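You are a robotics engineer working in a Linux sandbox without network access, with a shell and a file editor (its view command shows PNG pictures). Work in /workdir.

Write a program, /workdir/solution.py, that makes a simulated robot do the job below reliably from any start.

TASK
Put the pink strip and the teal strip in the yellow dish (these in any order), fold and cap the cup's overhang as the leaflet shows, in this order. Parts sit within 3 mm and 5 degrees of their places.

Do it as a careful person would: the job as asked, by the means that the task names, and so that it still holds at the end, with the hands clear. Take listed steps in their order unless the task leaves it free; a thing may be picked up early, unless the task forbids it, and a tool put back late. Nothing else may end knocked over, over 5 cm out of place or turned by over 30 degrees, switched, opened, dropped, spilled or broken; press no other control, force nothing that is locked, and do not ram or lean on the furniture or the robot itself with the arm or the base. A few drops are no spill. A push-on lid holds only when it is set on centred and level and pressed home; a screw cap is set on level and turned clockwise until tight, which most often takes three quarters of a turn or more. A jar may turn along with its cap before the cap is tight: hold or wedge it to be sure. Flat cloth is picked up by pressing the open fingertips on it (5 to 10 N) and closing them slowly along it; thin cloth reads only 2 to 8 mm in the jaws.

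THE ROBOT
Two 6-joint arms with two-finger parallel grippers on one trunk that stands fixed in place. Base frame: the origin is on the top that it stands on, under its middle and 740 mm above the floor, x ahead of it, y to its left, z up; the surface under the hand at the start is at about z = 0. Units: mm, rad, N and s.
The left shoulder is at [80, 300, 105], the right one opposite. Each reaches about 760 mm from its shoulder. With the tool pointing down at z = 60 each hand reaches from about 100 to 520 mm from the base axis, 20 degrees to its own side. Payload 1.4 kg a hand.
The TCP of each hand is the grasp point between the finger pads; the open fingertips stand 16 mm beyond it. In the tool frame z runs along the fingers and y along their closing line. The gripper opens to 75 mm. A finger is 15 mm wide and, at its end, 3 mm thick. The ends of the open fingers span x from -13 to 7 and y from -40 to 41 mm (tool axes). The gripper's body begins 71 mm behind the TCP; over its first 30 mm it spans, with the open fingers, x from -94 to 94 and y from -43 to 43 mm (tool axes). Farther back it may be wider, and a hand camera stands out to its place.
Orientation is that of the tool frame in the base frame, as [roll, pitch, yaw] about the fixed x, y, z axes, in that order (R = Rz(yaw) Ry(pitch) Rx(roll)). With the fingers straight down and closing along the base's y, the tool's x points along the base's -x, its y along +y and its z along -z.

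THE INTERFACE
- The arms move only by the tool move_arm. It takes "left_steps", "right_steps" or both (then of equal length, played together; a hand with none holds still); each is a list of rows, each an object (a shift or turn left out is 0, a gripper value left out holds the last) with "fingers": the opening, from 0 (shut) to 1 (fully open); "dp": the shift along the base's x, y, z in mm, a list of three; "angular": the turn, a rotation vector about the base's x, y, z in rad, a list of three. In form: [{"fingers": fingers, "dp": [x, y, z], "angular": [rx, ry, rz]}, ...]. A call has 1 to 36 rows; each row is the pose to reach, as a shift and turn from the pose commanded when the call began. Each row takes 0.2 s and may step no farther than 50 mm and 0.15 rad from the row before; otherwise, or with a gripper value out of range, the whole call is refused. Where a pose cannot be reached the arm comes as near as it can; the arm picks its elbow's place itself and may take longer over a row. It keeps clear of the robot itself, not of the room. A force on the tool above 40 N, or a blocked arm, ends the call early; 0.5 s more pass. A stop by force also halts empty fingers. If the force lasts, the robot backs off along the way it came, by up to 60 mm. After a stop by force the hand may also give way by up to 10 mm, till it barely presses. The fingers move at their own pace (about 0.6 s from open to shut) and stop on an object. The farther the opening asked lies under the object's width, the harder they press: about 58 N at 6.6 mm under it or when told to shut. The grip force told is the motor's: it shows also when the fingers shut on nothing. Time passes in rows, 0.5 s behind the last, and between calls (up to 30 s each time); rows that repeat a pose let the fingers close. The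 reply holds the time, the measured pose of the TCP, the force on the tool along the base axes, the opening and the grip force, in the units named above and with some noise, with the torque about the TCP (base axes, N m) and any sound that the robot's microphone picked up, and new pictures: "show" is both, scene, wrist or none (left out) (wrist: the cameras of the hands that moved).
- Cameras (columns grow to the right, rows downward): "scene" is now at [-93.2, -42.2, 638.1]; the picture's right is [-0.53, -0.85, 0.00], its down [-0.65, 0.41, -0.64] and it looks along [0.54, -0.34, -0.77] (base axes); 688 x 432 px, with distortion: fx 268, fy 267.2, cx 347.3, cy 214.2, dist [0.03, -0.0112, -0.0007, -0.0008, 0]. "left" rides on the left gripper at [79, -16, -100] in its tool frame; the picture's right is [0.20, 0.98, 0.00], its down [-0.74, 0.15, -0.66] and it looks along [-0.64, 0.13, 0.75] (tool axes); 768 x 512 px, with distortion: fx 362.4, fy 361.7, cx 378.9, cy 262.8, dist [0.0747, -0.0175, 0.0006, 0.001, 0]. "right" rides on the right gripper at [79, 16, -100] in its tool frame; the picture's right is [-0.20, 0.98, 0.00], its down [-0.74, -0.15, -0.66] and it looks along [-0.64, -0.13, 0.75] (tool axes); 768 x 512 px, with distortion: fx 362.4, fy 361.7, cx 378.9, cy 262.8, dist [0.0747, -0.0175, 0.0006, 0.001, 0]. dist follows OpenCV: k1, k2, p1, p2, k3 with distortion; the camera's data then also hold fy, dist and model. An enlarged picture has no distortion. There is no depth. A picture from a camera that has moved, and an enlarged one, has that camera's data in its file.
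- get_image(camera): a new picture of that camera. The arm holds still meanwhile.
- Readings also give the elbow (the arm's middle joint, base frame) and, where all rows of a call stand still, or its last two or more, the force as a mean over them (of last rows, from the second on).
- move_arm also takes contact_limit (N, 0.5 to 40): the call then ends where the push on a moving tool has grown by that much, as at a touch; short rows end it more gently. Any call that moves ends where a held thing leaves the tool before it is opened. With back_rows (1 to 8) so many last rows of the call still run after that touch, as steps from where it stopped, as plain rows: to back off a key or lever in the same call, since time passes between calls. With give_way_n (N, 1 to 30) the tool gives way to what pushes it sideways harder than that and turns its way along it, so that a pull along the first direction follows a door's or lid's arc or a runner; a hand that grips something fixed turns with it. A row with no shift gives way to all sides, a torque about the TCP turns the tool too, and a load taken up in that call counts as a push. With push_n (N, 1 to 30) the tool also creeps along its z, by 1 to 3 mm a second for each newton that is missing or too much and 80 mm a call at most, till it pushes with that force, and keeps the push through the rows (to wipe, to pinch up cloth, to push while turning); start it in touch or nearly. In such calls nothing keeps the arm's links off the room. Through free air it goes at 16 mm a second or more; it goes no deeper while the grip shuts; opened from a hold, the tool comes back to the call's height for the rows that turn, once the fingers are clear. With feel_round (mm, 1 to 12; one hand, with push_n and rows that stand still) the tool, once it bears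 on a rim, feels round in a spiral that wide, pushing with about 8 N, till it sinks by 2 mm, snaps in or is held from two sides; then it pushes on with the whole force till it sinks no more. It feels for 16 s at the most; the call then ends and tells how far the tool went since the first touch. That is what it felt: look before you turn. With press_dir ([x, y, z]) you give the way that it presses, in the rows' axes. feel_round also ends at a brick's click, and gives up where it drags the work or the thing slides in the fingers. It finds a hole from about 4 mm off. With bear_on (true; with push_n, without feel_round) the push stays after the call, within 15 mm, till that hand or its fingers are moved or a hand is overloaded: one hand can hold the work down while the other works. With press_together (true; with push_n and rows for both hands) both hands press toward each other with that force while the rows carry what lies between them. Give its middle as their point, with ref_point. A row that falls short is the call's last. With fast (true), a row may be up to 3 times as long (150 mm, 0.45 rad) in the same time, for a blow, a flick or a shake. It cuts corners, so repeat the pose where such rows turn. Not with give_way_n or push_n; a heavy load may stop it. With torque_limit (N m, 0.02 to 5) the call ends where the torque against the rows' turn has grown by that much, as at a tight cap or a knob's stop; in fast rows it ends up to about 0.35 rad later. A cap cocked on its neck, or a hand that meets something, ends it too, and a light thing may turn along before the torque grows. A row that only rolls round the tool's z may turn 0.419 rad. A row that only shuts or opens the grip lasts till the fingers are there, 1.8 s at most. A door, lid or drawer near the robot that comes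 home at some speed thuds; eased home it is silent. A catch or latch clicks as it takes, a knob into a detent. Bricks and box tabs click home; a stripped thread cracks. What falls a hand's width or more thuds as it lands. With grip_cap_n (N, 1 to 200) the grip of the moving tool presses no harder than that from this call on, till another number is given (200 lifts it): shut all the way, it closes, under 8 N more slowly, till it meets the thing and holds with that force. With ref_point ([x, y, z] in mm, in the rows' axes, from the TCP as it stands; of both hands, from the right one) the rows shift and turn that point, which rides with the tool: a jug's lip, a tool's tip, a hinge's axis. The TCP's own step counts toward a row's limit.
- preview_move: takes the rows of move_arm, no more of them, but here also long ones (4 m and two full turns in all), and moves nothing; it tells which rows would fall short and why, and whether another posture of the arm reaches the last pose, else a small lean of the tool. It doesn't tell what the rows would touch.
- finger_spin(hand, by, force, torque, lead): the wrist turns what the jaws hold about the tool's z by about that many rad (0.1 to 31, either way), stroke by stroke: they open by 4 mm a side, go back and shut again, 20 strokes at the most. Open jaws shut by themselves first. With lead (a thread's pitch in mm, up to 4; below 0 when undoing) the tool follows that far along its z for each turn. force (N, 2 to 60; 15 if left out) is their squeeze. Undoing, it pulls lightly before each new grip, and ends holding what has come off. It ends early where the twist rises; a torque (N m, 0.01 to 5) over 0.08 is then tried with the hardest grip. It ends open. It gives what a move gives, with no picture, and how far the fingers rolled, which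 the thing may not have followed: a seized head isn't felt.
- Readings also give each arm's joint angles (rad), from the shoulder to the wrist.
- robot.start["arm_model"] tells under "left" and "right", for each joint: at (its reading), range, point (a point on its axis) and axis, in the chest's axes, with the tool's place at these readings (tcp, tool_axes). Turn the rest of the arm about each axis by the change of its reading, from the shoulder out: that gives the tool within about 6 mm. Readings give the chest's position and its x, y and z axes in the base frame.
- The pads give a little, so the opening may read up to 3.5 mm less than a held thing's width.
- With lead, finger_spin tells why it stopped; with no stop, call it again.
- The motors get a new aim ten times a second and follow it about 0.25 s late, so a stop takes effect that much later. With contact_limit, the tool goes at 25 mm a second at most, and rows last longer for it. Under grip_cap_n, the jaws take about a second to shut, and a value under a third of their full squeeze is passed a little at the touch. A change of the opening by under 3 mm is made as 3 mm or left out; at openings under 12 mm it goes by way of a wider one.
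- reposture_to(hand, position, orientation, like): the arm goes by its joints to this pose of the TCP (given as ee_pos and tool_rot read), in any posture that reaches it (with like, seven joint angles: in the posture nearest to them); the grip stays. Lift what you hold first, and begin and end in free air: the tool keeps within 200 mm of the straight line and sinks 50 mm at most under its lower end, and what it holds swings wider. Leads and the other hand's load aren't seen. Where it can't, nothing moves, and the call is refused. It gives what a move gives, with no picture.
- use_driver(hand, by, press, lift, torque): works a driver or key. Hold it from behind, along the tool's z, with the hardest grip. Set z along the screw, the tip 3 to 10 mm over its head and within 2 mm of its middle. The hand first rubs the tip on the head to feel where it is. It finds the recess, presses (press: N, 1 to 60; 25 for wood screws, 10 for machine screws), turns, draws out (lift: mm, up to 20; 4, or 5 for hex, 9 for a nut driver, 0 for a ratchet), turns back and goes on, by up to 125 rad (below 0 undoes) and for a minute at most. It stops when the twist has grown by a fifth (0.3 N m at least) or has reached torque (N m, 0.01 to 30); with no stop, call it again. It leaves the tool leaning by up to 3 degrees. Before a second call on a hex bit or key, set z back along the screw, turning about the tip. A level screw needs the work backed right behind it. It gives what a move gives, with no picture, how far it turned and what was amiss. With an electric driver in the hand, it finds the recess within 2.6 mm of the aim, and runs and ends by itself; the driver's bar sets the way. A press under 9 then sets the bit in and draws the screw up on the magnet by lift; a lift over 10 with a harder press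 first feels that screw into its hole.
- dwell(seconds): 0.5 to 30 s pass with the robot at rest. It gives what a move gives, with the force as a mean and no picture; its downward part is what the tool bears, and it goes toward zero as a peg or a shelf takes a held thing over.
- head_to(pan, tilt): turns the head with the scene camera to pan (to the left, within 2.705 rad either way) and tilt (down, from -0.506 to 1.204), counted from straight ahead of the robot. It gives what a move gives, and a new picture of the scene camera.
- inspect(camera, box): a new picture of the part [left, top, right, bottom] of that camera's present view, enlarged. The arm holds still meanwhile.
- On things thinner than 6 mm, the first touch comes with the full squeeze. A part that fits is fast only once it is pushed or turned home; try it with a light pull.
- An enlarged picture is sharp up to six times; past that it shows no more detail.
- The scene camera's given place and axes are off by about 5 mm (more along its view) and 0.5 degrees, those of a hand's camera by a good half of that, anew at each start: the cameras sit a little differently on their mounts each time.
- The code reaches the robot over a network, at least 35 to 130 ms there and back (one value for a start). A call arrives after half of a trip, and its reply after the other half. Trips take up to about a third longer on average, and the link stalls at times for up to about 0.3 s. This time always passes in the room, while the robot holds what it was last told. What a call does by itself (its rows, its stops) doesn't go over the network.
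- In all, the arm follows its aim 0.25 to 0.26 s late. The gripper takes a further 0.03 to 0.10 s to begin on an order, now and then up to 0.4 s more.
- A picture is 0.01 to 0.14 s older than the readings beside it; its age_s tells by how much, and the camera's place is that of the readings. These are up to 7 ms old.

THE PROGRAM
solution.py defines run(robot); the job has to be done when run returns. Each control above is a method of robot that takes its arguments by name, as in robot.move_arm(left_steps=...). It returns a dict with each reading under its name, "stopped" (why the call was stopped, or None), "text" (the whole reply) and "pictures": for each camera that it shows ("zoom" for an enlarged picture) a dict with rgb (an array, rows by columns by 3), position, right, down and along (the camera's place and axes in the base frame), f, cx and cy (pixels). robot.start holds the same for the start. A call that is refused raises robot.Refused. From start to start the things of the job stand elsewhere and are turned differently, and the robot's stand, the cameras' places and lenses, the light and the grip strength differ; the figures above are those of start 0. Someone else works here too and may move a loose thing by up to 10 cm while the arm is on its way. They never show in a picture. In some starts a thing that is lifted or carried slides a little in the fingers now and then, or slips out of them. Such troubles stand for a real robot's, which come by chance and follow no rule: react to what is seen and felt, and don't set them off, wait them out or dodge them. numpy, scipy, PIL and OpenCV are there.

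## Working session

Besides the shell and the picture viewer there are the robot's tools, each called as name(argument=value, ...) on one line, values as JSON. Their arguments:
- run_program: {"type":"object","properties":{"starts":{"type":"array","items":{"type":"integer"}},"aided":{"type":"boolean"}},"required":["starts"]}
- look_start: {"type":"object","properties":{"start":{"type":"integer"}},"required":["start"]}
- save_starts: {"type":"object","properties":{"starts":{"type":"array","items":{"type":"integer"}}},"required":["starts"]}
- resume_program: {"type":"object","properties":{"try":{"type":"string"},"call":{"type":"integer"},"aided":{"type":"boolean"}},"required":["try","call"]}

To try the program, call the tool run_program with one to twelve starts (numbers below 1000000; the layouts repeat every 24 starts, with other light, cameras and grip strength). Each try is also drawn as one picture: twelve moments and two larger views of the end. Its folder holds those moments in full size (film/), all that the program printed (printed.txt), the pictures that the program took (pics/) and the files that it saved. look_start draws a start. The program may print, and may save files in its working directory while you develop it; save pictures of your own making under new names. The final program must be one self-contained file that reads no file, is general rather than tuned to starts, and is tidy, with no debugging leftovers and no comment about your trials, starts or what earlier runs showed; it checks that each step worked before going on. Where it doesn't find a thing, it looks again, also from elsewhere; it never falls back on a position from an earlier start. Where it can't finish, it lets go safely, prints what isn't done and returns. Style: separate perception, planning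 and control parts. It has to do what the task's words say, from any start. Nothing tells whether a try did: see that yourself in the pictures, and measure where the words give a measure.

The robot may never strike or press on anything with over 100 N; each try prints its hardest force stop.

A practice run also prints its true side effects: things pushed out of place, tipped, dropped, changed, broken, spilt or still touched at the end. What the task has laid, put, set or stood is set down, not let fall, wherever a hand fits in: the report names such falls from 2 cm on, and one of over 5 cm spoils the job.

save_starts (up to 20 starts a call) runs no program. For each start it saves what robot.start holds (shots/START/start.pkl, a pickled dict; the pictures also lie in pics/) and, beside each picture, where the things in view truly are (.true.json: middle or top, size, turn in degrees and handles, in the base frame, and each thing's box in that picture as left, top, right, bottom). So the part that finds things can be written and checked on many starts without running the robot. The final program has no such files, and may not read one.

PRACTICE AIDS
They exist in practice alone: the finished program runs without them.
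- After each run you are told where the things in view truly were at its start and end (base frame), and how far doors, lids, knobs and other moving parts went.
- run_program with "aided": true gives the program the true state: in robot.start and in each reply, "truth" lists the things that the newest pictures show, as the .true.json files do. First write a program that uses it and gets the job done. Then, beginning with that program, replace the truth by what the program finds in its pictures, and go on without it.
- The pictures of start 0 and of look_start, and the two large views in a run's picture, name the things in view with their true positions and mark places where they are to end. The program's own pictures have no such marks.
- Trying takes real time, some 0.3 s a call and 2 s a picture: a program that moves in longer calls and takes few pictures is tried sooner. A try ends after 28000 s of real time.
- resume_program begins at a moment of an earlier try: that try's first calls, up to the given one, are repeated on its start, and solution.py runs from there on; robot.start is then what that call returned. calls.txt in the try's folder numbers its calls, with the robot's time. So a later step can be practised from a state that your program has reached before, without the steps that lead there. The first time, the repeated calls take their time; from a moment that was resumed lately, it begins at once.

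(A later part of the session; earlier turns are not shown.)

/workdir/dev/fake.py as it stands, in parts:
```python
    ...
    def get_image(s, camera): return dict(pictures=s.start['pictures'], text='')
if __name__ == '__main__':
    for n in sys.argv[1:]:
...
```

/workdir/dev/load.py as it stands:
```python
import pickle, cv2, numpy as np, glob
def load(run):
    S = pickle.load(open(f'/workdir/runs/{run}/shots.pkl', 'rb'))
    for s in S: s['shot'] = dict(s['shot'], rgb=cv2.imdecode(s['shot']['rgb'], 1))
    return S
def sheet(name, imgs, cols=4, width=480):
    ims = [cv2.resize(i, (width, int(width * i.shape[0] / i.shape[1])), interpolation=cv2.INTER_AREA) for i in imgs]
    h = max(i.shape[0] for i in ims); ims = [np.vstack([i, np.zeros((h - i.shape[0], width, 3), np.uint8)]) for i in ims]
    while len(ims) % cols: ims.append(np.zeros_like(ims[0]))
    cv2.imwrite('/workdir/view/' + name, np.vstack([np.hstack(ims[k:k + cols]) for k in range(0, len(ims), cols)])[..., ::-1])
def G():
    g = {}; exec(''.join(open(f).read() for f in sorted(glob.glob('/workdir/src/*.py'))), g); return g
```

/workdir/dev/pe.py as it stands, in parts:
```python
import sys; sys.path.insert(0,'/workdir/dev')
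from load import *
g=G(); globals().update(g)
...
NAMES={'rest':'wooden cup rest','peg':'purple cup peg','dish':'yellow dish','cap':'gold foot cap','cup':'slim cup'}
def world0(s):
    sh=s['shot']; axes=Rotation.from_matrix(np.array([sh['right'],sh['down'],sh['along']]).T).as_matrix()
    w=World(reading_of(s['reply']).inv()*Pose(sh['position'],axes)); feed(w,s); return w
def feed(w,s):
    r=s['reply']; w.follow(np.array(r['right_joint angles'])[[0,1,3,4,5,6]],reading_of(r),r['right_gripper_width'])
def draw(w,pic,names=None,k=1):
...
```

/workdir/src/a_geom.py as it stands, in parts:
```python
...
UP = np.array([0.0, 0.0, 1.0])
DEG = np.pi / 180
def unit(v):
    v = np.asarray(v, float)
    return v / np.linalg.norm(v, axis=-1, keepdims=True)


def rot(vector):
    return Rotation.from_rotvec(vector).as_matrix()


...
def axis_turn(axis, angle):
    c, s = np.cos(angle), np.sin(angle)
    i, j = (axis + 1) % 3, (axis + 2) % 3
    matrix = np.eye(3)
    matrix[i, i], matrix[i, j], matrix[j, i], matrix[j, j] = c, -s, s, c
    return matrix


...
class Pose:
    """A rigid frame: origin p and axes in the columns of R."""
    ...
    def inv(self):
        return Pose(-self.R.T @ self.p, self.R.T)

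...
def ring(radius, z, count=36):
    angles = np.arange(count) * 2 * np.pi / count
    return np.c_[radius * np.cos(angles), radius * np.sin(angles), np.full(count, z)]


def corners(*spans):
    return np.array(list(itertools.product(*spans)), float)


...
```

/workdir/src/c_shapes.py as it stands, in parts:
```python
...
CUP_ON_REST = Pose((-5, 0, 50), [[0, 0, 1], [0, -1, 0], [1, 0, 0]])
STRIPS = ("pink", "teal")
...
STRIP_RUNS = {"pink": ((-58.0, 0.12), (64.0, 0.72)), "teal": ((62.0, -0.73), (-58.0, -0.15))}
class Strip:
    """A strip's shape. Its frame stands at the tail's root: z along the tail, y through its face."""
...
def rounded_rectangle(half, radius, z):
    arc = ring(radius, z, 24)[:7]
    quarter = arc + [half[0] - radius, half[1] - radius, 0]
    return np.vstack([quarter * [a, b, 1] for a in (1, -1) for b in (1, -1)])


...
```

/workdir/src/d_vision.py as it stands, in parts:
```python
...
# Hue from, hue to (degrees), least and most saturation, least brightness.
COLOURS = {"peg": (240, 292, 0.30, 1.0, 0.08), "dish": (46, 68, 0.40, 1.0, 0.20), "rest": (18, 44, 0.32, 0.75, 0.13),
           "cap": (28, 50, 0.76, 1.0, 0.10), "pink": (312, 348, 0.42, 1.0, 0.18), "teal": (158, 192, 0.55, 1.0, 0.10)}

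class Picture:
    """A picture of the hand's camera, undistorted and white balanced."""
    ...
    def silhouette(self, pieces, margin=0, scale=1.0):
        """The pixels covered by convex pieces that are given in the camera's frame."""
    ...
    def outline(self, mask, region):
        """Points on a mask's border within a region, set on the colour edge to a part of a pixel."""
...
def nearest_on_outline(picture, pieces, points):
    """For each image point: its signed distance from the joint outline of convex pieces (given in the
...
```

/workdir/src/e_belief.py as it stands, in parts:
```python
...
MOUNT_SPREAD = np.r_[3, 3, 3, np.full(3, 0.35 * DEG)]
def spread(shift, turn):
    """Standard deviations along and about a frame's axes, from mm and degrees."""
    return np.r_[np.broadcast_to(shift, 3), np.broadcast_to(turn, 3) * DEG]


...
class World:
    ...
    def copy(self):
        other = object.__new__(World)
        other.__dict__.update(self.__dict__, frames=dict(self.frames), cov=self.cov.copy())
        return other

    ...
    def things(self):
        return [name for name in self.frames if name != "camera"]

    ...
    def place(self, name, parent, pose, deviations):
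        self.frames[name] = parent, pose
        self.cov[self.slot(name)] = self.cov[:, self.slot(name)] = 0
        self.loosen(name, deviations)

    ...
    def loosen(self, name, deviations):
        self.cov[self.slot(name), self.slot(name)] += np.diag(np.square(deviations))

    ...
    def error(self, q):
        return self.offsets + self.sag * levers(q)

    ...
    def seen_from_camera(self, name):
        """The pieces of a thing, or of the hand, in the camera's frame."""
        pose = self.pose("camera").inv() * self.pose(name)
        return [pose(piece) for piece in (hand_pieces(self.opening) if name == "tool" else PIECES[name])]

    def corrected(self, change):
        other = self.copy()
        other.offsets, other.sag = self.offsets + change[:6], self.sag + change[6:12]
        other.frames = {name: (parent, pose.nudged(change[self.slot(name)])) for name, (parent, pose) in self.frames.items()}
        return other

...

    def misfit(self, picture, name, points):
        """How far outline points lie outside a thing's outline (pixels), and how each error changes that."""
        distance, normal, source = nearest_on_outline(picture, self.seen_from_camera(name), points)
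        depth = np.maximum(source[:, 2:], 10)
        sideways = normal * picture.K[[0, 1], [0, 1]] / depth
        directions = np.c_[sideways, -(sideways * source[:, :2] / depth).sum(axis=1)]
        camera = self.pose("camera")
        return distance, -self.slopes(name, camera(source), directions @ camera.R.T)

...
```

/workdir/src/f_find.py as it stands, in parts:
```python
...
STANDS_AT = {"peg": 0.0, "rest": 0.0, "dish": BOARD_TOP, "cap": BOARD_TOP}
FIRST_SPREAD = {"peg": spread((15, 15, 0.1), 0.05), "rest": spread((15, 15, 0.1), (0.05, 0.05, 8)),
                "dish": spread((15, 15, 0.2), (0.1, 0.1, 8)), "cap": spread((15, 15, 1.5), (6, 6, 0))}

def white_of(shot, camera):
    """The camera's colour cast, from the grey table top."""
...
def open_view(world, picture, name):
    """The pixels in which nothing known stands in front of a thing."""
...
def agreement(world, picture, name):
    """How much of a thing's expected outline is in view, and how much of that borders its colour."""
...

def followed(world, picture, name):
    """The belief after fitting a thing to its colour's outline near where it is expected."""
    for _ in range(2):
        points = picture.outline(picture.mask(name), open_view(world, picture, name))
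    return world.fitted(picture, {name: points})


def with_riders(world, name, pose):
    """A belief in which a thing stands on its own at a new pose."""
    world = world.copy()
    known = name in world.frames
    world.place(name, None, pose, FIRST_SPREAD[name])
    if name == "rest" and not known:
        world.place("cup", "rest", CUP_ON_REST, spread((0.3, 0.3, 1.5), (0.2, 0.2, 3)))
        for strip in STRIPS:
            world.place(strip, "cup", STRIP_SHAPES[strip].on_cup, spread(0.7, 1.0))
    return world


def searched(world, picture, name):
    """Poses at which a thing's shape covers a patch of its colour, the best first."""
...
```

View /workdir/view/s.png

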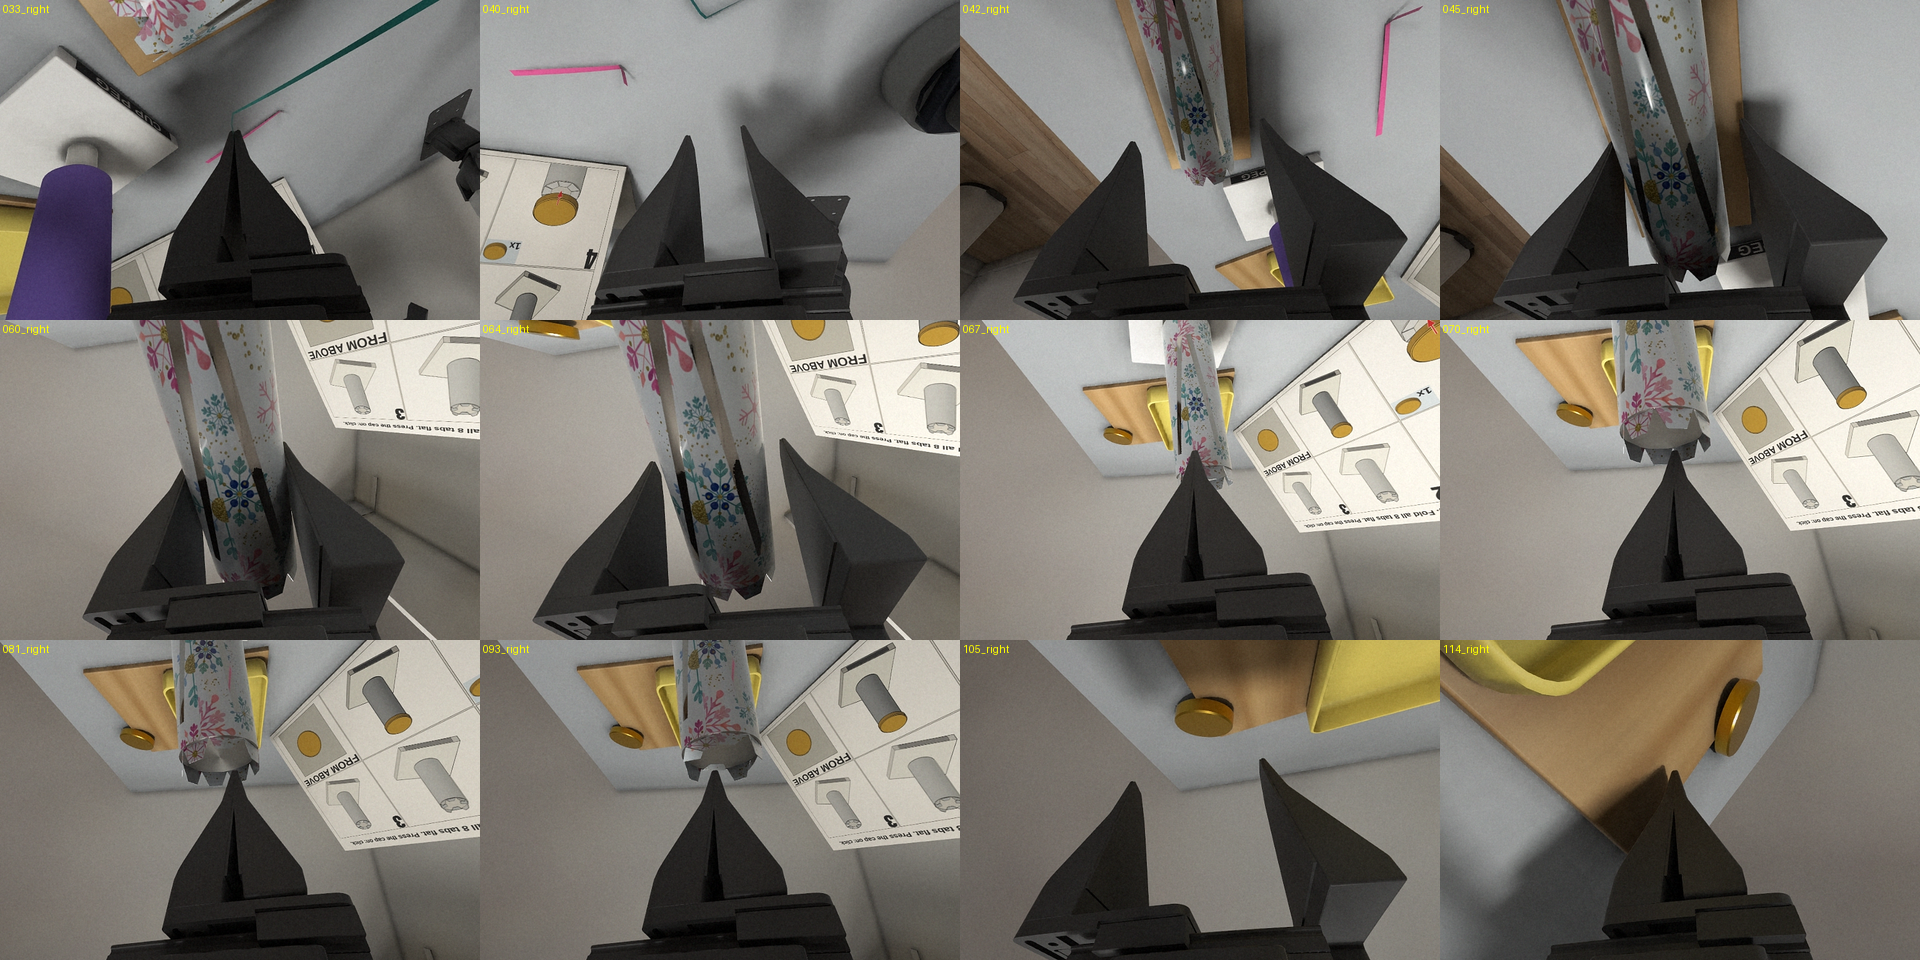

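```bash
cd /workdir; python3 - <<'EOF'
import re
p='src/d_vision.py'; s=open(p).read()
s=s.replace('''COLOURS = {"peg": (240, 292, 0.30, 1.0, 0.08), "dish": (46, 68, 0.40, 1.0, 0.20), "rest": (18, 44, 0.32, 0.75, 0.13),
           "cap": (28, 50, 0.76, 1.0, 0.10), "pink"''','''COLOURS = {"peg": (240, 292, 0.28, 1.0, 0.08), "dish": (43, 68, 0.36, 1.0, 0.15), "rest": (22, 41, 0.30, 0.64, 0.13),
           "cap": (26, 44, 0.65, 1.0, 0.10), "pink"''')
open(p,'w').write(s)
p='src/e_belief.py'; s=open(p).read()
i=s.index('    def misfit(')
s=s[:i]+'''    def pixel_slopes(self, picture, name, points, across):
        """How far points of a thing (in the camera's frame) move along directions in the picture with each error."""
        depth = np.maximum(points[:, 2:], 10)
        sideways = across * picture.K[[0, 1], [0, 1]] / depth
        directions = np.c_[sideways, -(sideways * points[:, :2] / depth).sum(axis=1)]
        camera = self.pose("camera")
        return self.slopes(name, camera(points), directions @ camera.R.T)

    def outline_misfit(self, picture, name, pixels):
        """How far pixels lie outside a thing's outline, and how each error changes that."""
        distance, normal, source = nearest_on_outline(picture, self.seen_from_camera(name), pixels)
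        return distance, -self.pixel_slopes(picture, name, source, normal)

    def mark_misfit(self, picture, name, marks, pixels):
        """How far marks on a thing show from the given pixels, and how each error changes that."""
        points = (self.pose("camera").inv() * self.pose(name))(marks)
        across = np.tile(np.eye(2), (len(points), 1))
        return (picture.pixels(points) - pixels).ravel(), self.pixel_slopes(picture, name, points.repeat(2, axis=0), across)

    def doubt(self, slopes):
        """The standard deviation of quantities with these slopes."""
        return np.sqrt(np.maximum(((slopes @ self.cov) * slopes).sum(axis=1), 0))

    def fitted(self, misfit, widest=40.0, noise=0.75):
        """The belief that makes misfit(belief) small, stray measurements aside."""
        world, change, size = self, np.zeros(len(self.cov)), len(self.cov)
        first_gate = np.clip(2.5 * self.doubt(misfit(self)[1]) + 3, 4, widest)
        for progress in (0, 0, 0.2, 0.4, 0.6, 0.8, 1, 1, 1):
            distance, slopes = misfit(world)
            gate = first_gate ** (1 - progress) * (3.3 * noise) ** progress
            weight = np.maximum(1 - (distance / gate) ** 2, 0) ** 2
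            weight *= min(1, 25 / max(weight.sum(), 1)) / (0.8 * noise + 0.06 * gate) ** 2  # neighbours err alike
            cov = np.linalg.solve(np.eye(size) + self.cov @ (slopes.T * weight) @ slopes, self.cov)
            change = cov @ (slopes.T * weight) @ (slopes @ change - distance)
            world = self.corrected(change)
        world.cov = (cov + cov.T) / 2
        return world
'''
open(p,'w').write(s)
p='src/f_find.py'; s=open(p).read()
s=s.replace('''FIRST_SPREAD = {"peg": spread((15, 15, 0.1), 0.05), "rest": spread((15, 15, 0.1), (0.05, 0.05, 8)),
                "dish": spread((15, 15, 0.2), (0.1, 0.1, 8)), "cap": spread((15, 15, 1.5), (6, 6, 0))}''','''FIRST_SPREAD = {"peg": spread((60, 60, 0.1), 0.05), "rest": spread((60, 60, 0.1), (0.05, 0.05, 20)),
                "dish": spread((60, 60, 0.2), (0.1, 0.1, 20)), "cap": spread((60, 60, 1.0), (5, 5, 0))}''')
a=s.index('def followed('); b=s.index('def with_riders')
s=s[:a]+'''def followed(world, picture, name, widest=40.0, mask=None, region=None):
    """The belief after fitting a thing to the outline of its colour, near where it is expected."""
    mask = picture.mask(name) if mask is None else mask
    region = open_view(world, picture, name) if region is None else region
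    pixels = picture.outline(mask, region & picture.silhouette(world.seen_from_camera(name), int(widest)))
    if len(pixels) < 12:
        return world
    pixels = pixels[::1 + len(pixels) // 400]
    return world.fitted(lambda belief: belief.outline_misfit(picture, name, pixels), widest)


def with_fingertips(world, picture):
    """The belief after finding the dark fingertips, which tell how the camera sits on the hand."""
    view = world.pose("camera").inv() * world.pose("tool")
    tips = [view(corners((-22, 14), (y - 12, y + 12), (-2, 24))) for y in (-world.opening / 2, world.opening / 2)]
    region, value = picture.silhouette(tips), picture.hsv[..., 2]
    return followed(world, picture, "tool", 20, value < np.sqrt(np.prod(np.percentile(value[region], (10, 75)))), region)


'''+s[b:]
s+='''

def observed(world, picture):
    """The belief after a picture, the things that it showed, and those that were not where expected."""
    seen, missed = set(), set()
    for name in ("peg", "dish", "rest", "cap", *STRIPS):
        if name in world.frames:
            if agreement(world, picture, name)[0] < 0.15:
                continue
            fit = followed(world, picture, name)
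            shown, share = agreement(fit, picture, name)
            if share > 0.65:
                world = fit
                seen.add(name)
            elif shown > 0.4:
                missed.add(name)
        if name in STANDS_AT and (name in missed or name not in world.frames):
            for pose in searched(world, picture, name)[:3]:
                fit = followed(with_riders(world, name, pose), picture, name, 14)
                shown, share = agreement(fit, picture, name)
                if shown > 0.55 and share > 0.8:
                    world = fit
                    seen.add(name)
                    missed.discard(name)
                    break
    return world, seen, missed
'''
open(p,'w').write(s)
EOF
cat > dev/replay.py <<'EOF'
import sys; sys.path.insert(0,'/workdir/dev')
from pe import *
import time
def err(w,T):
    o=''
    for n in ('rest','peg','dish','cap'):
        if n in w.frames and NAMES[n] in T:
            p=w.pose(n); t=T[NAMES[n]]; o+=' %s %s'%(n,(p.p[:2]-t['centre'][:2]).round())
            if n in('rest','dish'): o+='%+.0f'%((np.arctan2(p.R[1,0],p.R[0,0])/DEG-t['yaw']+90)%180-90)
            if n=='cap': o+=' z%+.1f t%.0f/%d'%(p((0,0,6))[2]-t['centre'][2],np.arccos(p.R[2,2])/DEG,t['tilt'])
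    return o
def replay(run,verbose=True):
    S=load(run); w=world0(S[0]); white=white_of(S[0]['shot'],w.pose('camera')); out=[]
    for k,s in enumerate(S):
        feed(w,s); pic=Picture(s['shot'],white); t=time.time()
        if k<2: w=with_fingertips(w,pic)
        w,seen,missed=observed(w,pic)
        if verbose: print(k,'%.1fs'%(time.time()-t),' '.join(sorted(seen)),'MISSED %s'%missed if missed else '','|',err(w,S[-1]['truth']),'| dq',w.error(w.motors)/DEG)
        out.append((w.copy(),pic,seen,missed))
    return S,out
if __name__=='__main__':
    S,out=replay(sys.argv[1]); print(out[-1][0].frames['camera'][1].p)
    sheet('s.png',[draw(w,p) for w,p,_,_ in out])
EOF
python3 dev/replay.py 015_start32
```

```text
0 0.4s   |  | dq [0. 0. 0. 0. 0. 0.]
1 0.5s cap dish peg  |  peg [2. 1.] dish [6. 1.]+1 cap [7. 1.] z-0.1 t0/0 | dq [-0.1  0.2  0.2  0.4 -0.5  0.9]
2 0.5s cap dish peg  |  peg [2. 0.] dish [ 6. -0.]+0 cap [ 5. -0.] z+0.4 t0/0 | dq [-0.1  0.5 -0.4  0.6 -0.4  0.8]
3 0.2s cap dish peg  |  peg [  4. -12.] dish [  5. -19.]-1 cap [  4. -19.] z-0.2 t0/0 | dq [-1.5  0.6 -0.9  1.3 -0.3  0.8]
4 0.3s cap dish  |  peg [  1. -41.] dish [  0. -61.]-5 cap [ -7. -64.] z+0.1 t1/0 | dq [-5.5 -0.4  0.5  2.  -0.7  0. ]
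5 0.4s dish MISSED {'cap'} |  peg [  2. -40.] dish [39. 98.]-3 cap [ -7. -63.] z+0.0 t1/0 | dq [-5.4 -0.1  0.4  2.1 -0.5 -0.1]
6 0.3s dish peg  |  peg [  1. -38.] dish [  3. -43.]-3 cap [ -6. -60.] z-0.3 t1/0 | dq [-5.7 -0.1  0.4  1.6 -2.2 -0.2]
7 0.4s dish peg  |  peg [  6. -48.] dish [  8. -67.]-6 cap [ -5. -76.] z+0.4 t1/0 | dq [-7.2 -1.1  1.5  1.  -1.4 -0.3]
8 0.3s peg pink rest teal  |  rest [  3. -23.]-5 peg [  8. -47.] dish [ 10. -66.]-6 cap [ -3. -75.] z+0.5 t1/0 | dq [-6.9 -1.   0.4  1.5 -0.9 -0.5]
9 0.2s pink rest teal  |  rest [  1. -23.]-5 peg [  7. -46.] dish [  8. -63.]-6 cap [ -4. -73.] z+0.4 t1/0 | dq [-6.6 -0.8  0.2  1.8 -0.9 -0.8]
10 0.1s pink rest teal  |  rest [  1. -23.]-5 peg [  7. -46.] dish [  8. -64.]-6 cap [ -4. -73.] z+0.4 t1/0 | dq [-6.7 -1.   0.3  1.7 -0.7 -0.6]
11 0.2s pink rest teal  |  rest [  2. -23.]-6 peg [  8. -46.] dish [ 10. -65.]-6 cap [ -3. -74.] z+0.6 t1/0 | dq [-6.4 -0.5  0.1  1.3 -0.7 -0.1]
[ 79.5  15.4 -94.4]
```

View /workdir/view/s.png

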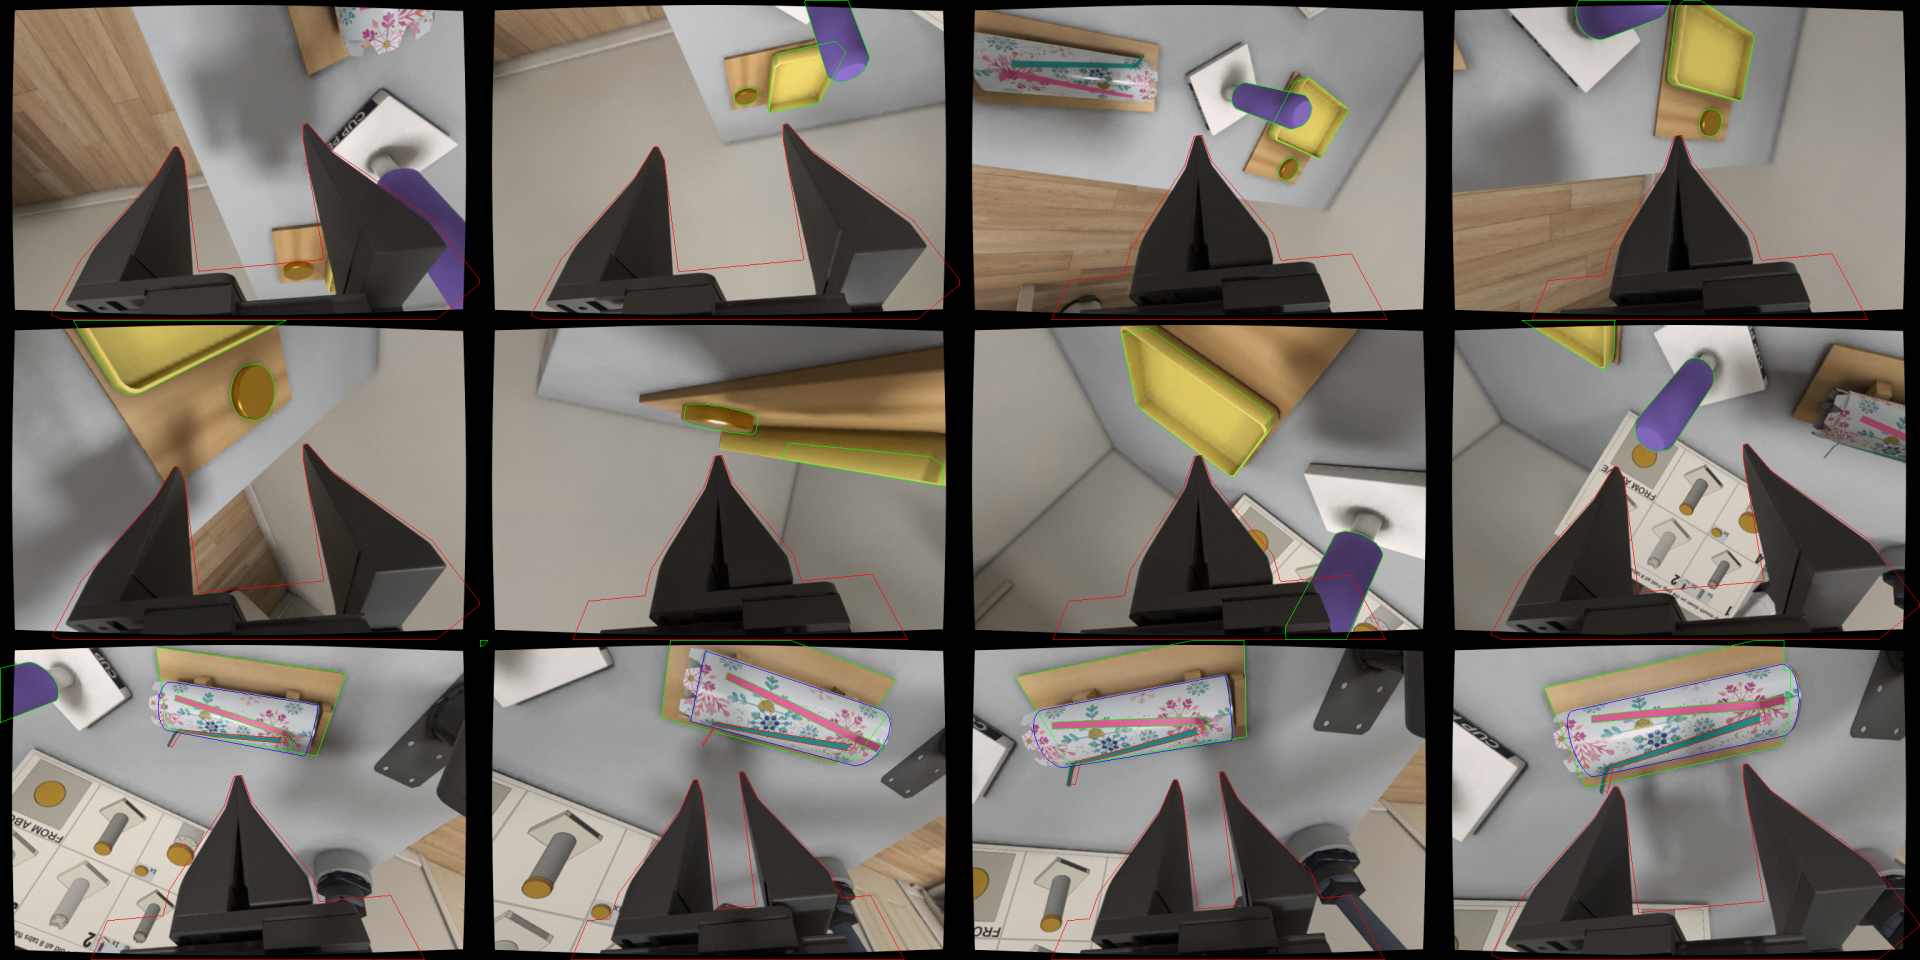

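```bash
cd /workdir
cat > dev/shapefit.py <<'EOF'
import sys; sys.path.insert(0,'/workdir/dev')
from pe import *
np.set_printoptions(precision=2)
P=dict(dx=100,dy=70,dr=12,dz=30,din=6,dz0=0,dr0=12, pr=22.1,pz0=56,pr0=19,pz1=60,pz2=172,pr3=16.4,pz3=181, cr=30,cz1=10.5,cr2=28.5,cz2=12,
  rx=110,ry=50,rz=8, pk_z0=-58,pk_a0=.12,pk_z1=64,pk_a1=.72, tl_z0=62,tl_a0=-.73,tl_z1=-58,tl_a1=-.15, sw=6,tlen=21,tlean=19, f0=16,fx0=6.5,fxl=-6,ft0=2.3,ft1=7,fx1=-30,fgap=0)
try: P.update(pickle.load(open('/tmp/P.pkl','rb')))
except Exception: pass
def build(P):
    o=type('o',(),P); Q=g['PIECES']
    Q['dish']=[np.vstack([rounded_rectangle(np.array([o.dx,o.dy])-o.din,o.dr0,o.dz0),rounded_rectangle(np.array([o.dx,o.dy]),o.dr,o.dz)])]
    Q['peg']=[np.vstack([ring(o.pr0,o.pz0),ring(o.pr,o.pz1),ring(o.pr,o.pz2),ring(o.pr3,o.pz3)])]
    Q['cap']=[np.vstack([ring(o.cr,0,48),ring(o.cr,o.cz1,48),ring(o.cr2,o.cz2,48)])]
    Q['rest'][0]=corners((-o.rx,o.rx),(-o.ry,o.ry),(0,o.rz))
    g['STRIP_WIDTH'],g['TAIL_LENGTH'],g['TAIL_LEAN']=o.sw,o.tlen,o.tlean*DEG
    for n,run in (('pink',((o.pk_z0,o.pk_a0),(o.pk_z1,o.pk_a1))),('teal',((o.tl_z0,o.tl_a0),(o.tl_z1,o.tl_a1)))):
        s=Strip(*run); Q[n]=[s.on_cup(p) for p in s.pieces]
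    def hp(opening):
        pieces=[corners((-94,8),(-46,46),(-101,-62))]; FS=np.array([[o.f0,o.fxl,o.ft0],[-9,o.fx1,o.ft1],[-52,-74,26],[-71,-94,26]])
        for side in (-1,1):
            sec=[np.array([[o.fx0,0,z],[o.fx0,t,z],[x,0,z],[x,o.ft0,z],[max(x,-44),t,z]]) for z,x,t in FS]
            pieces+=[(np.vstack(p)+[0,opening/2+o.fgap,0])*[1,side,1] for p in zip(sec,sec[1:])]
        return pieces
    g['hand_pieces']=hp
def truthed(w,T):
    flat=lambda n,z: Pose([*T[n]['centre'][:2],z],axis_turn(2,T[n]['yaw']*DEG)); tight=spread((.3,.3,.02),(.01,.01,.3))
    w.place('rest',None,flat(NAMES['rest'],0),tight); w.place('cup','rest',CUP_ON_REST,spread(.1,(.05,.05,.5)))
    for n in STRIPS: w.place(n,'cup',Pose(),spread(.01,.01))
    w.place('peg',None,flat(NAMES['peg'],0),tight); w.place('dish',None,flat(NAMES['dish'],8),tight)
    if T[NAMES['cap']]['tilt']<2: w.place('cap',None,flat(NAMES['cap'],8),tight)
def gather():
    D=[]
    for st in (27,32,41,42,45,29,25,47):
        S=load(f'015_start{st}'); w=world0(S[0]); white=white_of(S[0]['shot'],w.pose('camera')); truthed(w,S[-1]['truth'])
        for k,s in enumerate(S):
            feed(w,s); pic=Picture(s['shot'],white); w.loosen('offsets',np.full(6,.7*DEG)); pix={}
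            if k<2 or abs(w.opening-75)<1 or w.opening<1: w=with_fingertips(w,pic)
            for rep in range(2):
                pix={n:pic.outline(pic.mask(n),open_view(w,pic,n)&pic.silhouette(w.seen_from_camera(n),40 if rep==0 else 8)) for n in w.things() if n!='cup'}
                pix={n:p[::1+len(p)//250] for n,p in pix.items() if len(p)>12}
                if not pix: break
                mis=lambda b: [np.concatenate(x) for x in zip(*[b.outline_misfit(pic,n,p) for n,p in pix.items()])]
                w1=w.copy() if rep==0 else w1
                f=w1.fitted(mis,40 if rep==0 else 8); w=f; w1=f.copy(); w1.loosen('offsets',np.full(6,.5*DEG))
            view=w.pose('camera').inv()*w.pose('tool'); reg=pic.silhouette([view(corners((-22,14),(y-12,y+12),(-2,24))) for y in (-w.opening/2,w.opening/2)]); v=pic.hsv[...,2]
            if not 1<w.opening<74: pix['tool']=pic.outline(v<np.sqrt(np.prod(np.percentile(v[reg],(10,75)))),reg)
            if pix: D.append((st,k,w.copy(),pic,pix,s))
    return D
if __name__=='__main__':
    keys=list(P); step={k:(.005 if '_a' in k else .2) for k in keys}; prior={k:(.1 if '_a' in k else 3) for k in keys}
    for k in ('dx','dy','dz','pz3','cz2','rx','ry','rz','f0','cr'): prior[k]=.05
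    for it in range(2):
        build(P); D=gather(); H=np.diag([1/prior[k]**2 for k in keys]); b=np.zeros(len(keys)); stats={}
        res=lambda d: np.concatenate([nearest_on_outline(d[3],d[2].seen_from_camera(n),p)[0] for n,p in d[4].items()])
        R0=[res(d) for d in D]; Js=[]
        for k in keys:
            build(dict(P,**{k:P[k]+step[k]})); Js.append([(res(d)-r)/step[k] for d,r in zip(D,R0)])
        build(P)
        for i,d in enumerate(D):
            w=d[2].copy(); w.cov*=0; w.loosen('offsets',np.full(6,3*DEG)); w.loosen('camera',MOUNT_SPREAD*.7)
            for n in ('rest','peg','dish','cap'): w.loosen(n,spread((.3,.3,0),(0,0,.3)))
            w.loosen('cup',spread(.1,(0,0,.7)))
            A=np.vstack([w.outline_misfit(d[3],n,p)[1] for n,p in d[4].items()]); r=R0[i]; J=np.array([j[i] for j in Js]).T
            wt=np.maximum(1-(r/(6 if it==0 else 3.5))**2,0)**2/4; C=np.linalg.solve(np.eye(len(w.cov))+w.cov@(A.T*wt)@A,w.cov); B=(J.T*wt)@A
            H+=(J.T*wt)@J-B@C@B.T; b+=(J.T*wt)@r-B@C@((A.T*wt)@r)
            o=0
            for n,p in d[4].items(): stats.setdefault(n,[]).append(r[o:o+len(p)]); o+=len(p)
        dp=-np.linalg.solve(H,b); P={k:float(P[k]+x) for k,x in zip(keys,dp)}
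        print({n:(round(float(np.median(np.concatenate(v))),2),round(float(np.median(np.abs(np.concatenate(v)))),2)) for n,v in stats.items()})
        print({k:round(v,3 if '_a' in k else 1) for k,v in P.items()})
    pickle.dump(P,open('/tmp/P.pkl','wb'))
EOF
time python3 dev/shapefit.py
```

```text
{'peg': (0.04, 0.18), 'cap': (-0.1, 0.3), 'tool': (-0.12, 0.57), 'dish': (0.01, 0.4), 'rest': (-0.06, 0.23), 'pink': (0.0, 0.24), 'teal': (-0.24, 0.36)}
{'dx': 100.1, 'dy': 70.0, 'dr': 12.1, 'dz': 30.0, 'din': 3.5, 'dz0': 3.8, 'dr0': 11.9, 'pr': 22.1, 'pz0': 55.3, 'pr0': 18.9, 'pz1': 59.6, 'pz2': 172.7, 'pr3': 16.4, 'pz3': 181.0, 'cr': 29.9, 'cz1': 10.4, 'cr2': 28.7, 'cz2': 12.0, 'rx': 109.9, 'ry': 49.9, 'rz': 8.0, 'pk_z0': -57.8, 'pk_a0': 0.128, 'pk_z1': 65.0, 'pk_a1': 0.719, 'tl_z0': 62.6, 'tl_a0': -0.721, 'tl_z1': -57.9, 'tl_a1': -0.146, 'sw': 5.9, 'tlen': 21.3, 'tlean': 17.0, 'f0': 16.0, 'fx0': 7.1, 'fxl': -4.0, 'ft0': 2.6, 'ft1': 7.2, 'fx1': -24.9, 'fgap': -0.8}
{'peg': (0.0, 0.17), 'cap': (-0.08, 0.27), 'tool': (0.1, 0.34), 'dish': (0.02, 0.34), 'rest': (-0.06, 0.22), 'pink': (0.06, 0.2), 'teal': (-0.17, 0.29)}
{'dx': 100.1, 'dy': 69.9, 'dr': 12.7, 'dz': 29.9, 'din': 2.6, 'dz0': 4.9, 'dr0': 11.4, 'pr': 22.1, 'pz0': 55.0, 'pr0': 18.7, 'pz1': 59.5, 'pz2': 172.6, 'pr3': 16.4, 'pz3': 181.1, 'cr': 29.9, 'cz1': 10.4, 'cr2': 28.6, 'cz2': 12.0, 'rx': 109.9, 'ry': 49.9, 'rz': 7.9, 'pk_z0': -57.8, 'pk_a0': 0.129, 'pk_z1': 65.3, 'pk_a1': 0.722, 'tl_z0': 63.0, 'tl_a0': -0.72, 'tl_z1': -58.0, 'tl_a1': -0.143, 'sw': 5.9, 'tlen': 21.2, 'tlean': 15.7, 'f0': 16.1, 'fx0': 7.3, 'fxl': -3.5, 'ft0': 2.8, 'ft1': 7.3, 'fx1': -24.4, 'fgap': -1.0}
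real	1m18.484s
user	1m55.764s
sys	0m3.177s
```

```bash
cd /workdir; python3 dev/shapefit.py | tail -2; python3 - <<'EOF'
import sys; sys.path.insert(0,'dev')
from shapefit import *
build(P); D=gather(); pickle.dump([(st,k,w.error(w.motors),w.motors,np.sqrt(np.diag(w.cov)[:6]),list(pix),w.frames['camera'][1].p) for st,k,w,pic,pix,s in D],open('/tmp/E.pkl','wb'))
ims=[]
def crop(d,n,c,r=50,k=4):
    w,pic=d[2],d[3]; im=draw(w,pic,[n],k); p=(pic.pixels((w.pose('camera').inv()*w.pose(n))(c))+.5)*k
    return cv2.getRectSubPix(im,(r*2*k,int(r*1.5*k)),tuple(map(float,p)))
sel=[d for d in D if d[0] in (32,45)]
for d in sel:
    if d[1] in (9,10):
        for n in STRIPS: ims.append(crop(d,n,Strip(*STRIP_RUNS[n]).on_cup((0,0,8))))
for d in sel:
    if d[1] in (1,2): ims.append(crop(d,'tool',(0,d[2].opening/2,8)))
    if d[1] in (6,): ims.append(crop(d,'dish',(-100,-70,15)));ims.append(crop(d,'dish',(-100,70,15)))
sheet('s.png',ims,cols=4,width=400)
EOF
```

```text
{'peg': (-0.01, 0.16), 'cap': (-0.05, 0.26), 'tool': (0.04, 0.19), 'dish': (-0.01, 0.31), 'rest': (-0.05, 0.22), 'pink': (0.08, 0.21), 'teal': (-0.18, 0.29)}
{'dx': 100.2, 'dy': 69.8, 'dr': 13.5, 'dz': 29.9, 'din': 1.6, 'dz0': 6.0, 'dr0': 10.3, 'pr': 22.1, 'pz0': 54.6, 'pr0': 18.3, 'pz1': 59.5, 'pz2': 172.5, 'pr3': 16.3, 'pz3': 181.1, 'cr': 29.8, 'cz1': 10.5, 'cr2': 28.6, 'cz2': 12.0, 'rx': 109.8, 'ry': 49.8, 'rz': 7.9, 'pk_z0': -57.7, 'pk_a0': 0.133, 'pk_z1': 65.6, 'pk_a1': 0.727, 'tl_z0': 64.3, 'tl_a0': -0.719, 'tl_z1': -58.5, 'tl_a1': -0.137, 'sw': 5.9, 'tlen': 21.0, 'tlean': 13.6, 'f0': 16.2, 'fx0': 7.7, 'fxl': -3.0, 'ft0': 2.9, 'ft1': 7.3, 'fx1': -24.0, 'fgap': -1.1}
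```

View /workdir/view/s.png

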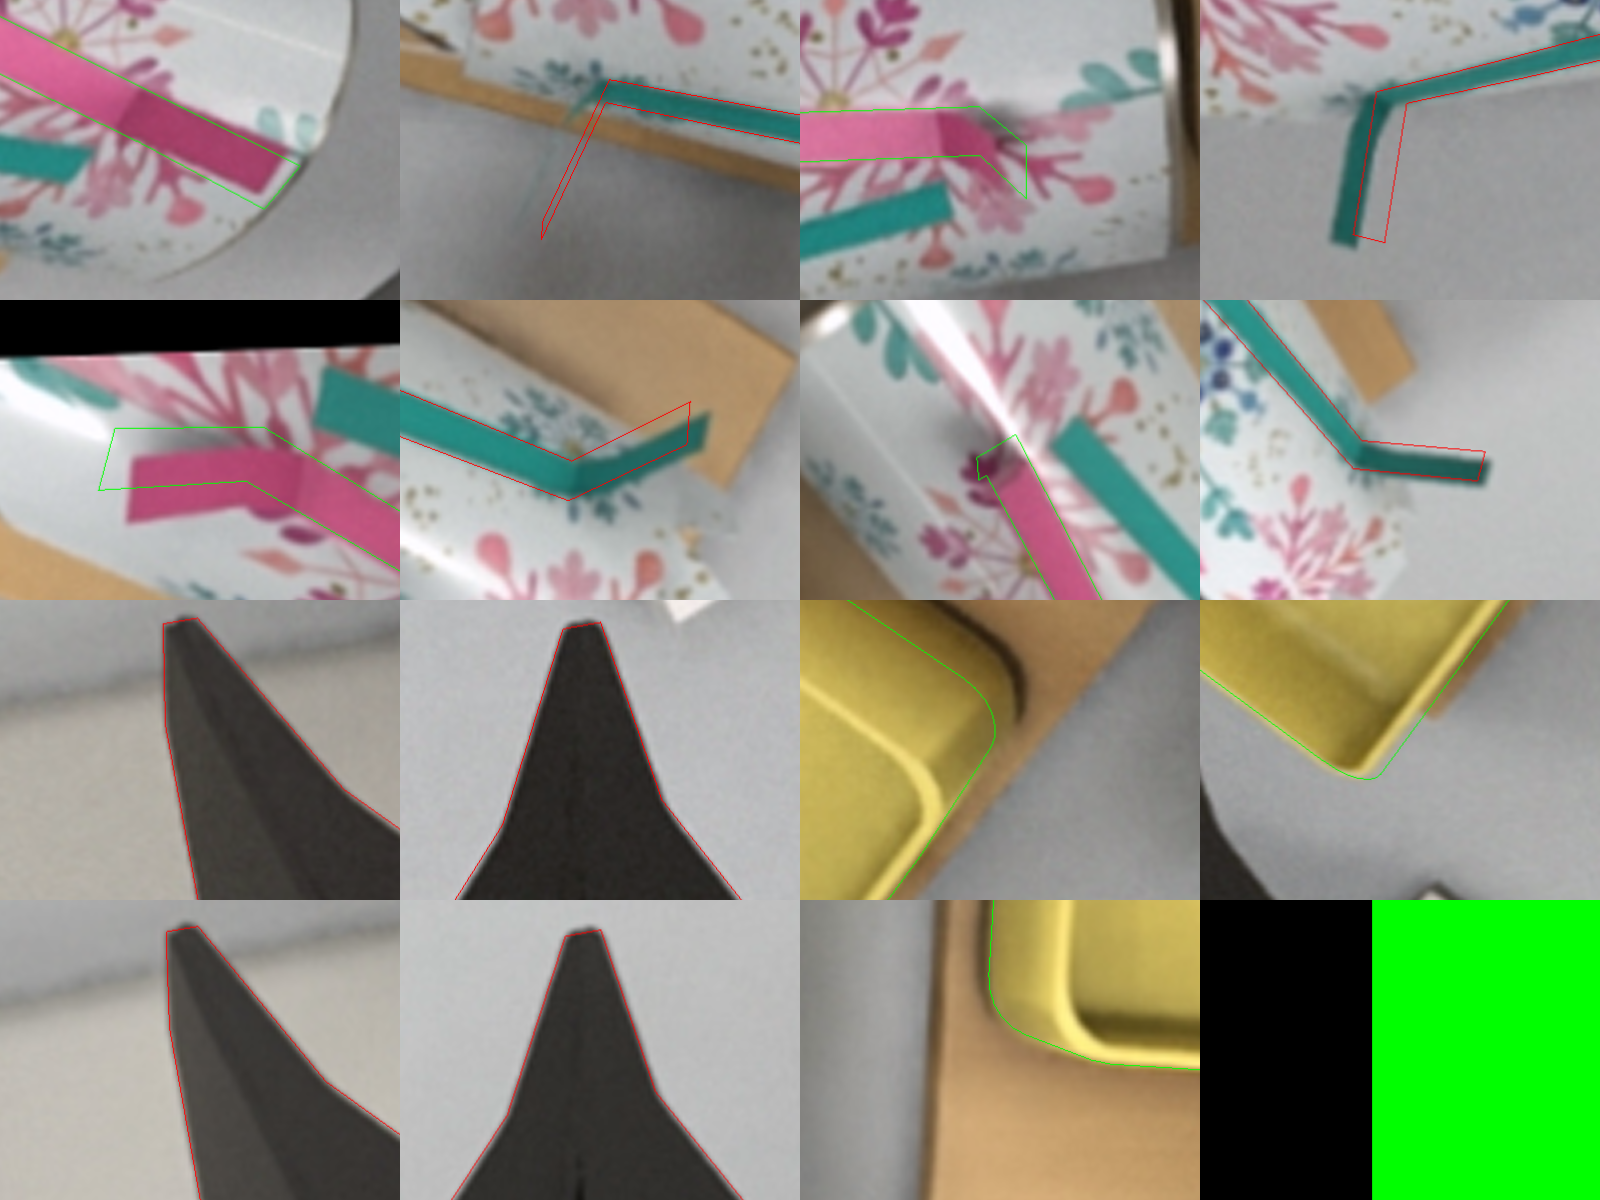

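```bash
cd /workdir; python3 - <<'EOF'
s=open('dev/shapefit.py').read()
s=s.replace("try: P.update(pickle.load(open('/tmp/P.pkl','rb')))","""P.update(pk_l1=5,pk_b1=45,pk_l2=16.5,pk_b2=12,pk_tw=0,tl_l1=5,tl_b1=45,tl_l2=17,tl_b2=10,tl_tw=0,srad=27.4,dz1=8,din1=1.5,dz2=28,din2=0)
try: P.update(pickle.load(open('/tmp/P.pkl','rb')))""")
s=s.replace("        s=Strip(*run); Q[n]=[s.on_cup(p) for p in s.pieces]","""        z,angle=np.linspace(*run,9).T; out=np.c_[np.cos(angle),np.sin(angle),0*z]; spine=out*o.srad+np.outer(z,UP); along=unit(np.gradient(spine,axis=0,edge_order=2)); across=unit(np.cross(along,out))
        q=lambda k: P[('pk_' if n=='pink' else 'tl_')+k]; T=rot(along[0]*q('tw')*DEG)
        d=lambda b: T@(np.cos(b*DEG)*out[0]-np.sin(b*DEG)*along[0]); k1=spine[0]+q('l1')*d(q('b1')); k2=k1+q('l2')*d(q('b2'))
        spine=np.vstack([k2,k1,spine]); across=np.vstack([across[0],across[0],across])*o.sw/2; e=np.stack([spine-across,spine+across],axis=1); Q[n]=[np.vstack(p) for p in zip(e,e[1:])]; g['TIP_'+n]=k1""")
s=s.replace("rounded_rectangle(np.array([o.dx,o.dy]),o.dr,o.dz)])]","rounded_rectangle(np.array([o.dx,o.dy])-o.din1,o.dr,o.dz1),rounded_rectangle(np.array([o.dx,o.dy]),o.dr,o.dz)])]")
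s=s.replace("    for k in ('dx','dy','dz','pz3'","    for k in keys:\n        if k[3:] in ('b1','b2','tw'): prior[k]=10; step[k]=1\n    for k in ('pz3'").replace("range(2):\n        build","range(int(sys.argv[1])):\n        build")
open('dev/shapefit.py','w').write(s)
import pickle
P=pickle.load(open('/tmp/P.pkl','rb')); P.update(pk_z0=-55,tl_z0=63,dx=100,dy=70,dz=30,din=5,dz0=0,dr0=10,dr=12); pickle.dump(P,open('/tmp/P.pkl','wb'))
EOF
cat > dev/shapeview.py <<'EOF'
import sys; sys.path.insert(0,'dev')
from shapefit import *
build(P); D=gather(); pickle.dump([(st,k,w.error(w.motors),w.motors,np.sqrt(np.diag(w.cov)[:6]),list(pix),w.frames['camera'][1].p) for st,k,w,pic,pix,s in D],open('/tmp/E.pkl','wb'))
ims=[]
def crop(d,n,c,r=40,k=4):
    w,pic=d[2],d[3]; im=draw(w,pic,[n],k); p=(pic.pixels((w.pose('camera').inv()*w.pose(n))(c))+.5)*k
    return cv2.getRectSubPix(im,(r*2*k,int(r*1.5*k)),tuple(map(float,np.clip(p,0,3000))))
sel=[d for d in D if d[0] in (32,45,29)]
for d in sel:
    if d[1] in (9,10,11):
        for n in STRIPS: ims.append(crop(d,n,g['TIP_'+n]))
for d in sel:
    if d[1] in (6,): ims.append(crop(d,'dish',(-100,-70,15)));ims.append(crop(d,'dish',(100,-70,15)))
sheet('s.png',ims,cols=6,width=300)
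EOF
python3 dev/shapefit.py 4 | tail -2; python3 dev/shapeview.py
```

```text
{'peg': (-0.01, 0.15), 'cap': (-0.03, 0.25), 'tool': (0.03, 0.18), 'dish': (-0.03, 0.31), 'rest': (-0.03, 0.21), 'pink': (0.1, 0.21), 'teal': (-0.17, 0.24)}
{'dx': 100.3, 'dy': 69.7, 'dr': 13.3, 'dz': 29.2, 'din': 2.0, 'dz0': 5.0, 'dr0': 10.4, 'pr': 22.1, 'pz0': 54.3, 'pr0': 18.1, 'pz1': 59.4, 'pz2': 172.5, 'pr3': 16.1, 'pz3': 181.2, 'cr': 29.8, 'cz1': 10.5, 'cr2': 28.5, 'cz2': 12.0, 'rx': 109.7, 'ry': 49.9, 'rz': 7.8, 'pk_z0': -54.4, 'pk_a0': 0.144, 'pk_z1': 65.3, 'pk_a1': 0.719, 'tl_z0': 64.9, 'tl_a0': -0.727, 'tl_z1': -58.7, 'tl_a1': -0.139, 'sw': 5.8, 'tlen': 21.0, 'tlean': 13.6, 'f0': 16.4, 'fx0': 8.4, 'fxl': -2.4, 'ft0': 2.8, 'ft1': 7.3, 'fx1': -23.5, 'fgap': -1.1, 'pk_l1': 6.1, 'pk_b1': 37.0, 'pk_l2': 14.1, 'pk_b2': 13.7, 'pk_tw': 3.9, 'tl_l1': 4.8, 'tl_b1': 45.9, 'tl_l2': 17.1, 'tl_b2': 12.3, 'tl_tw': -1.9, 'srad': 27.5, 'dz1': 9.4, 'din1': 0.3, 'dz2': 28.0, 'din2': 0.0}
```

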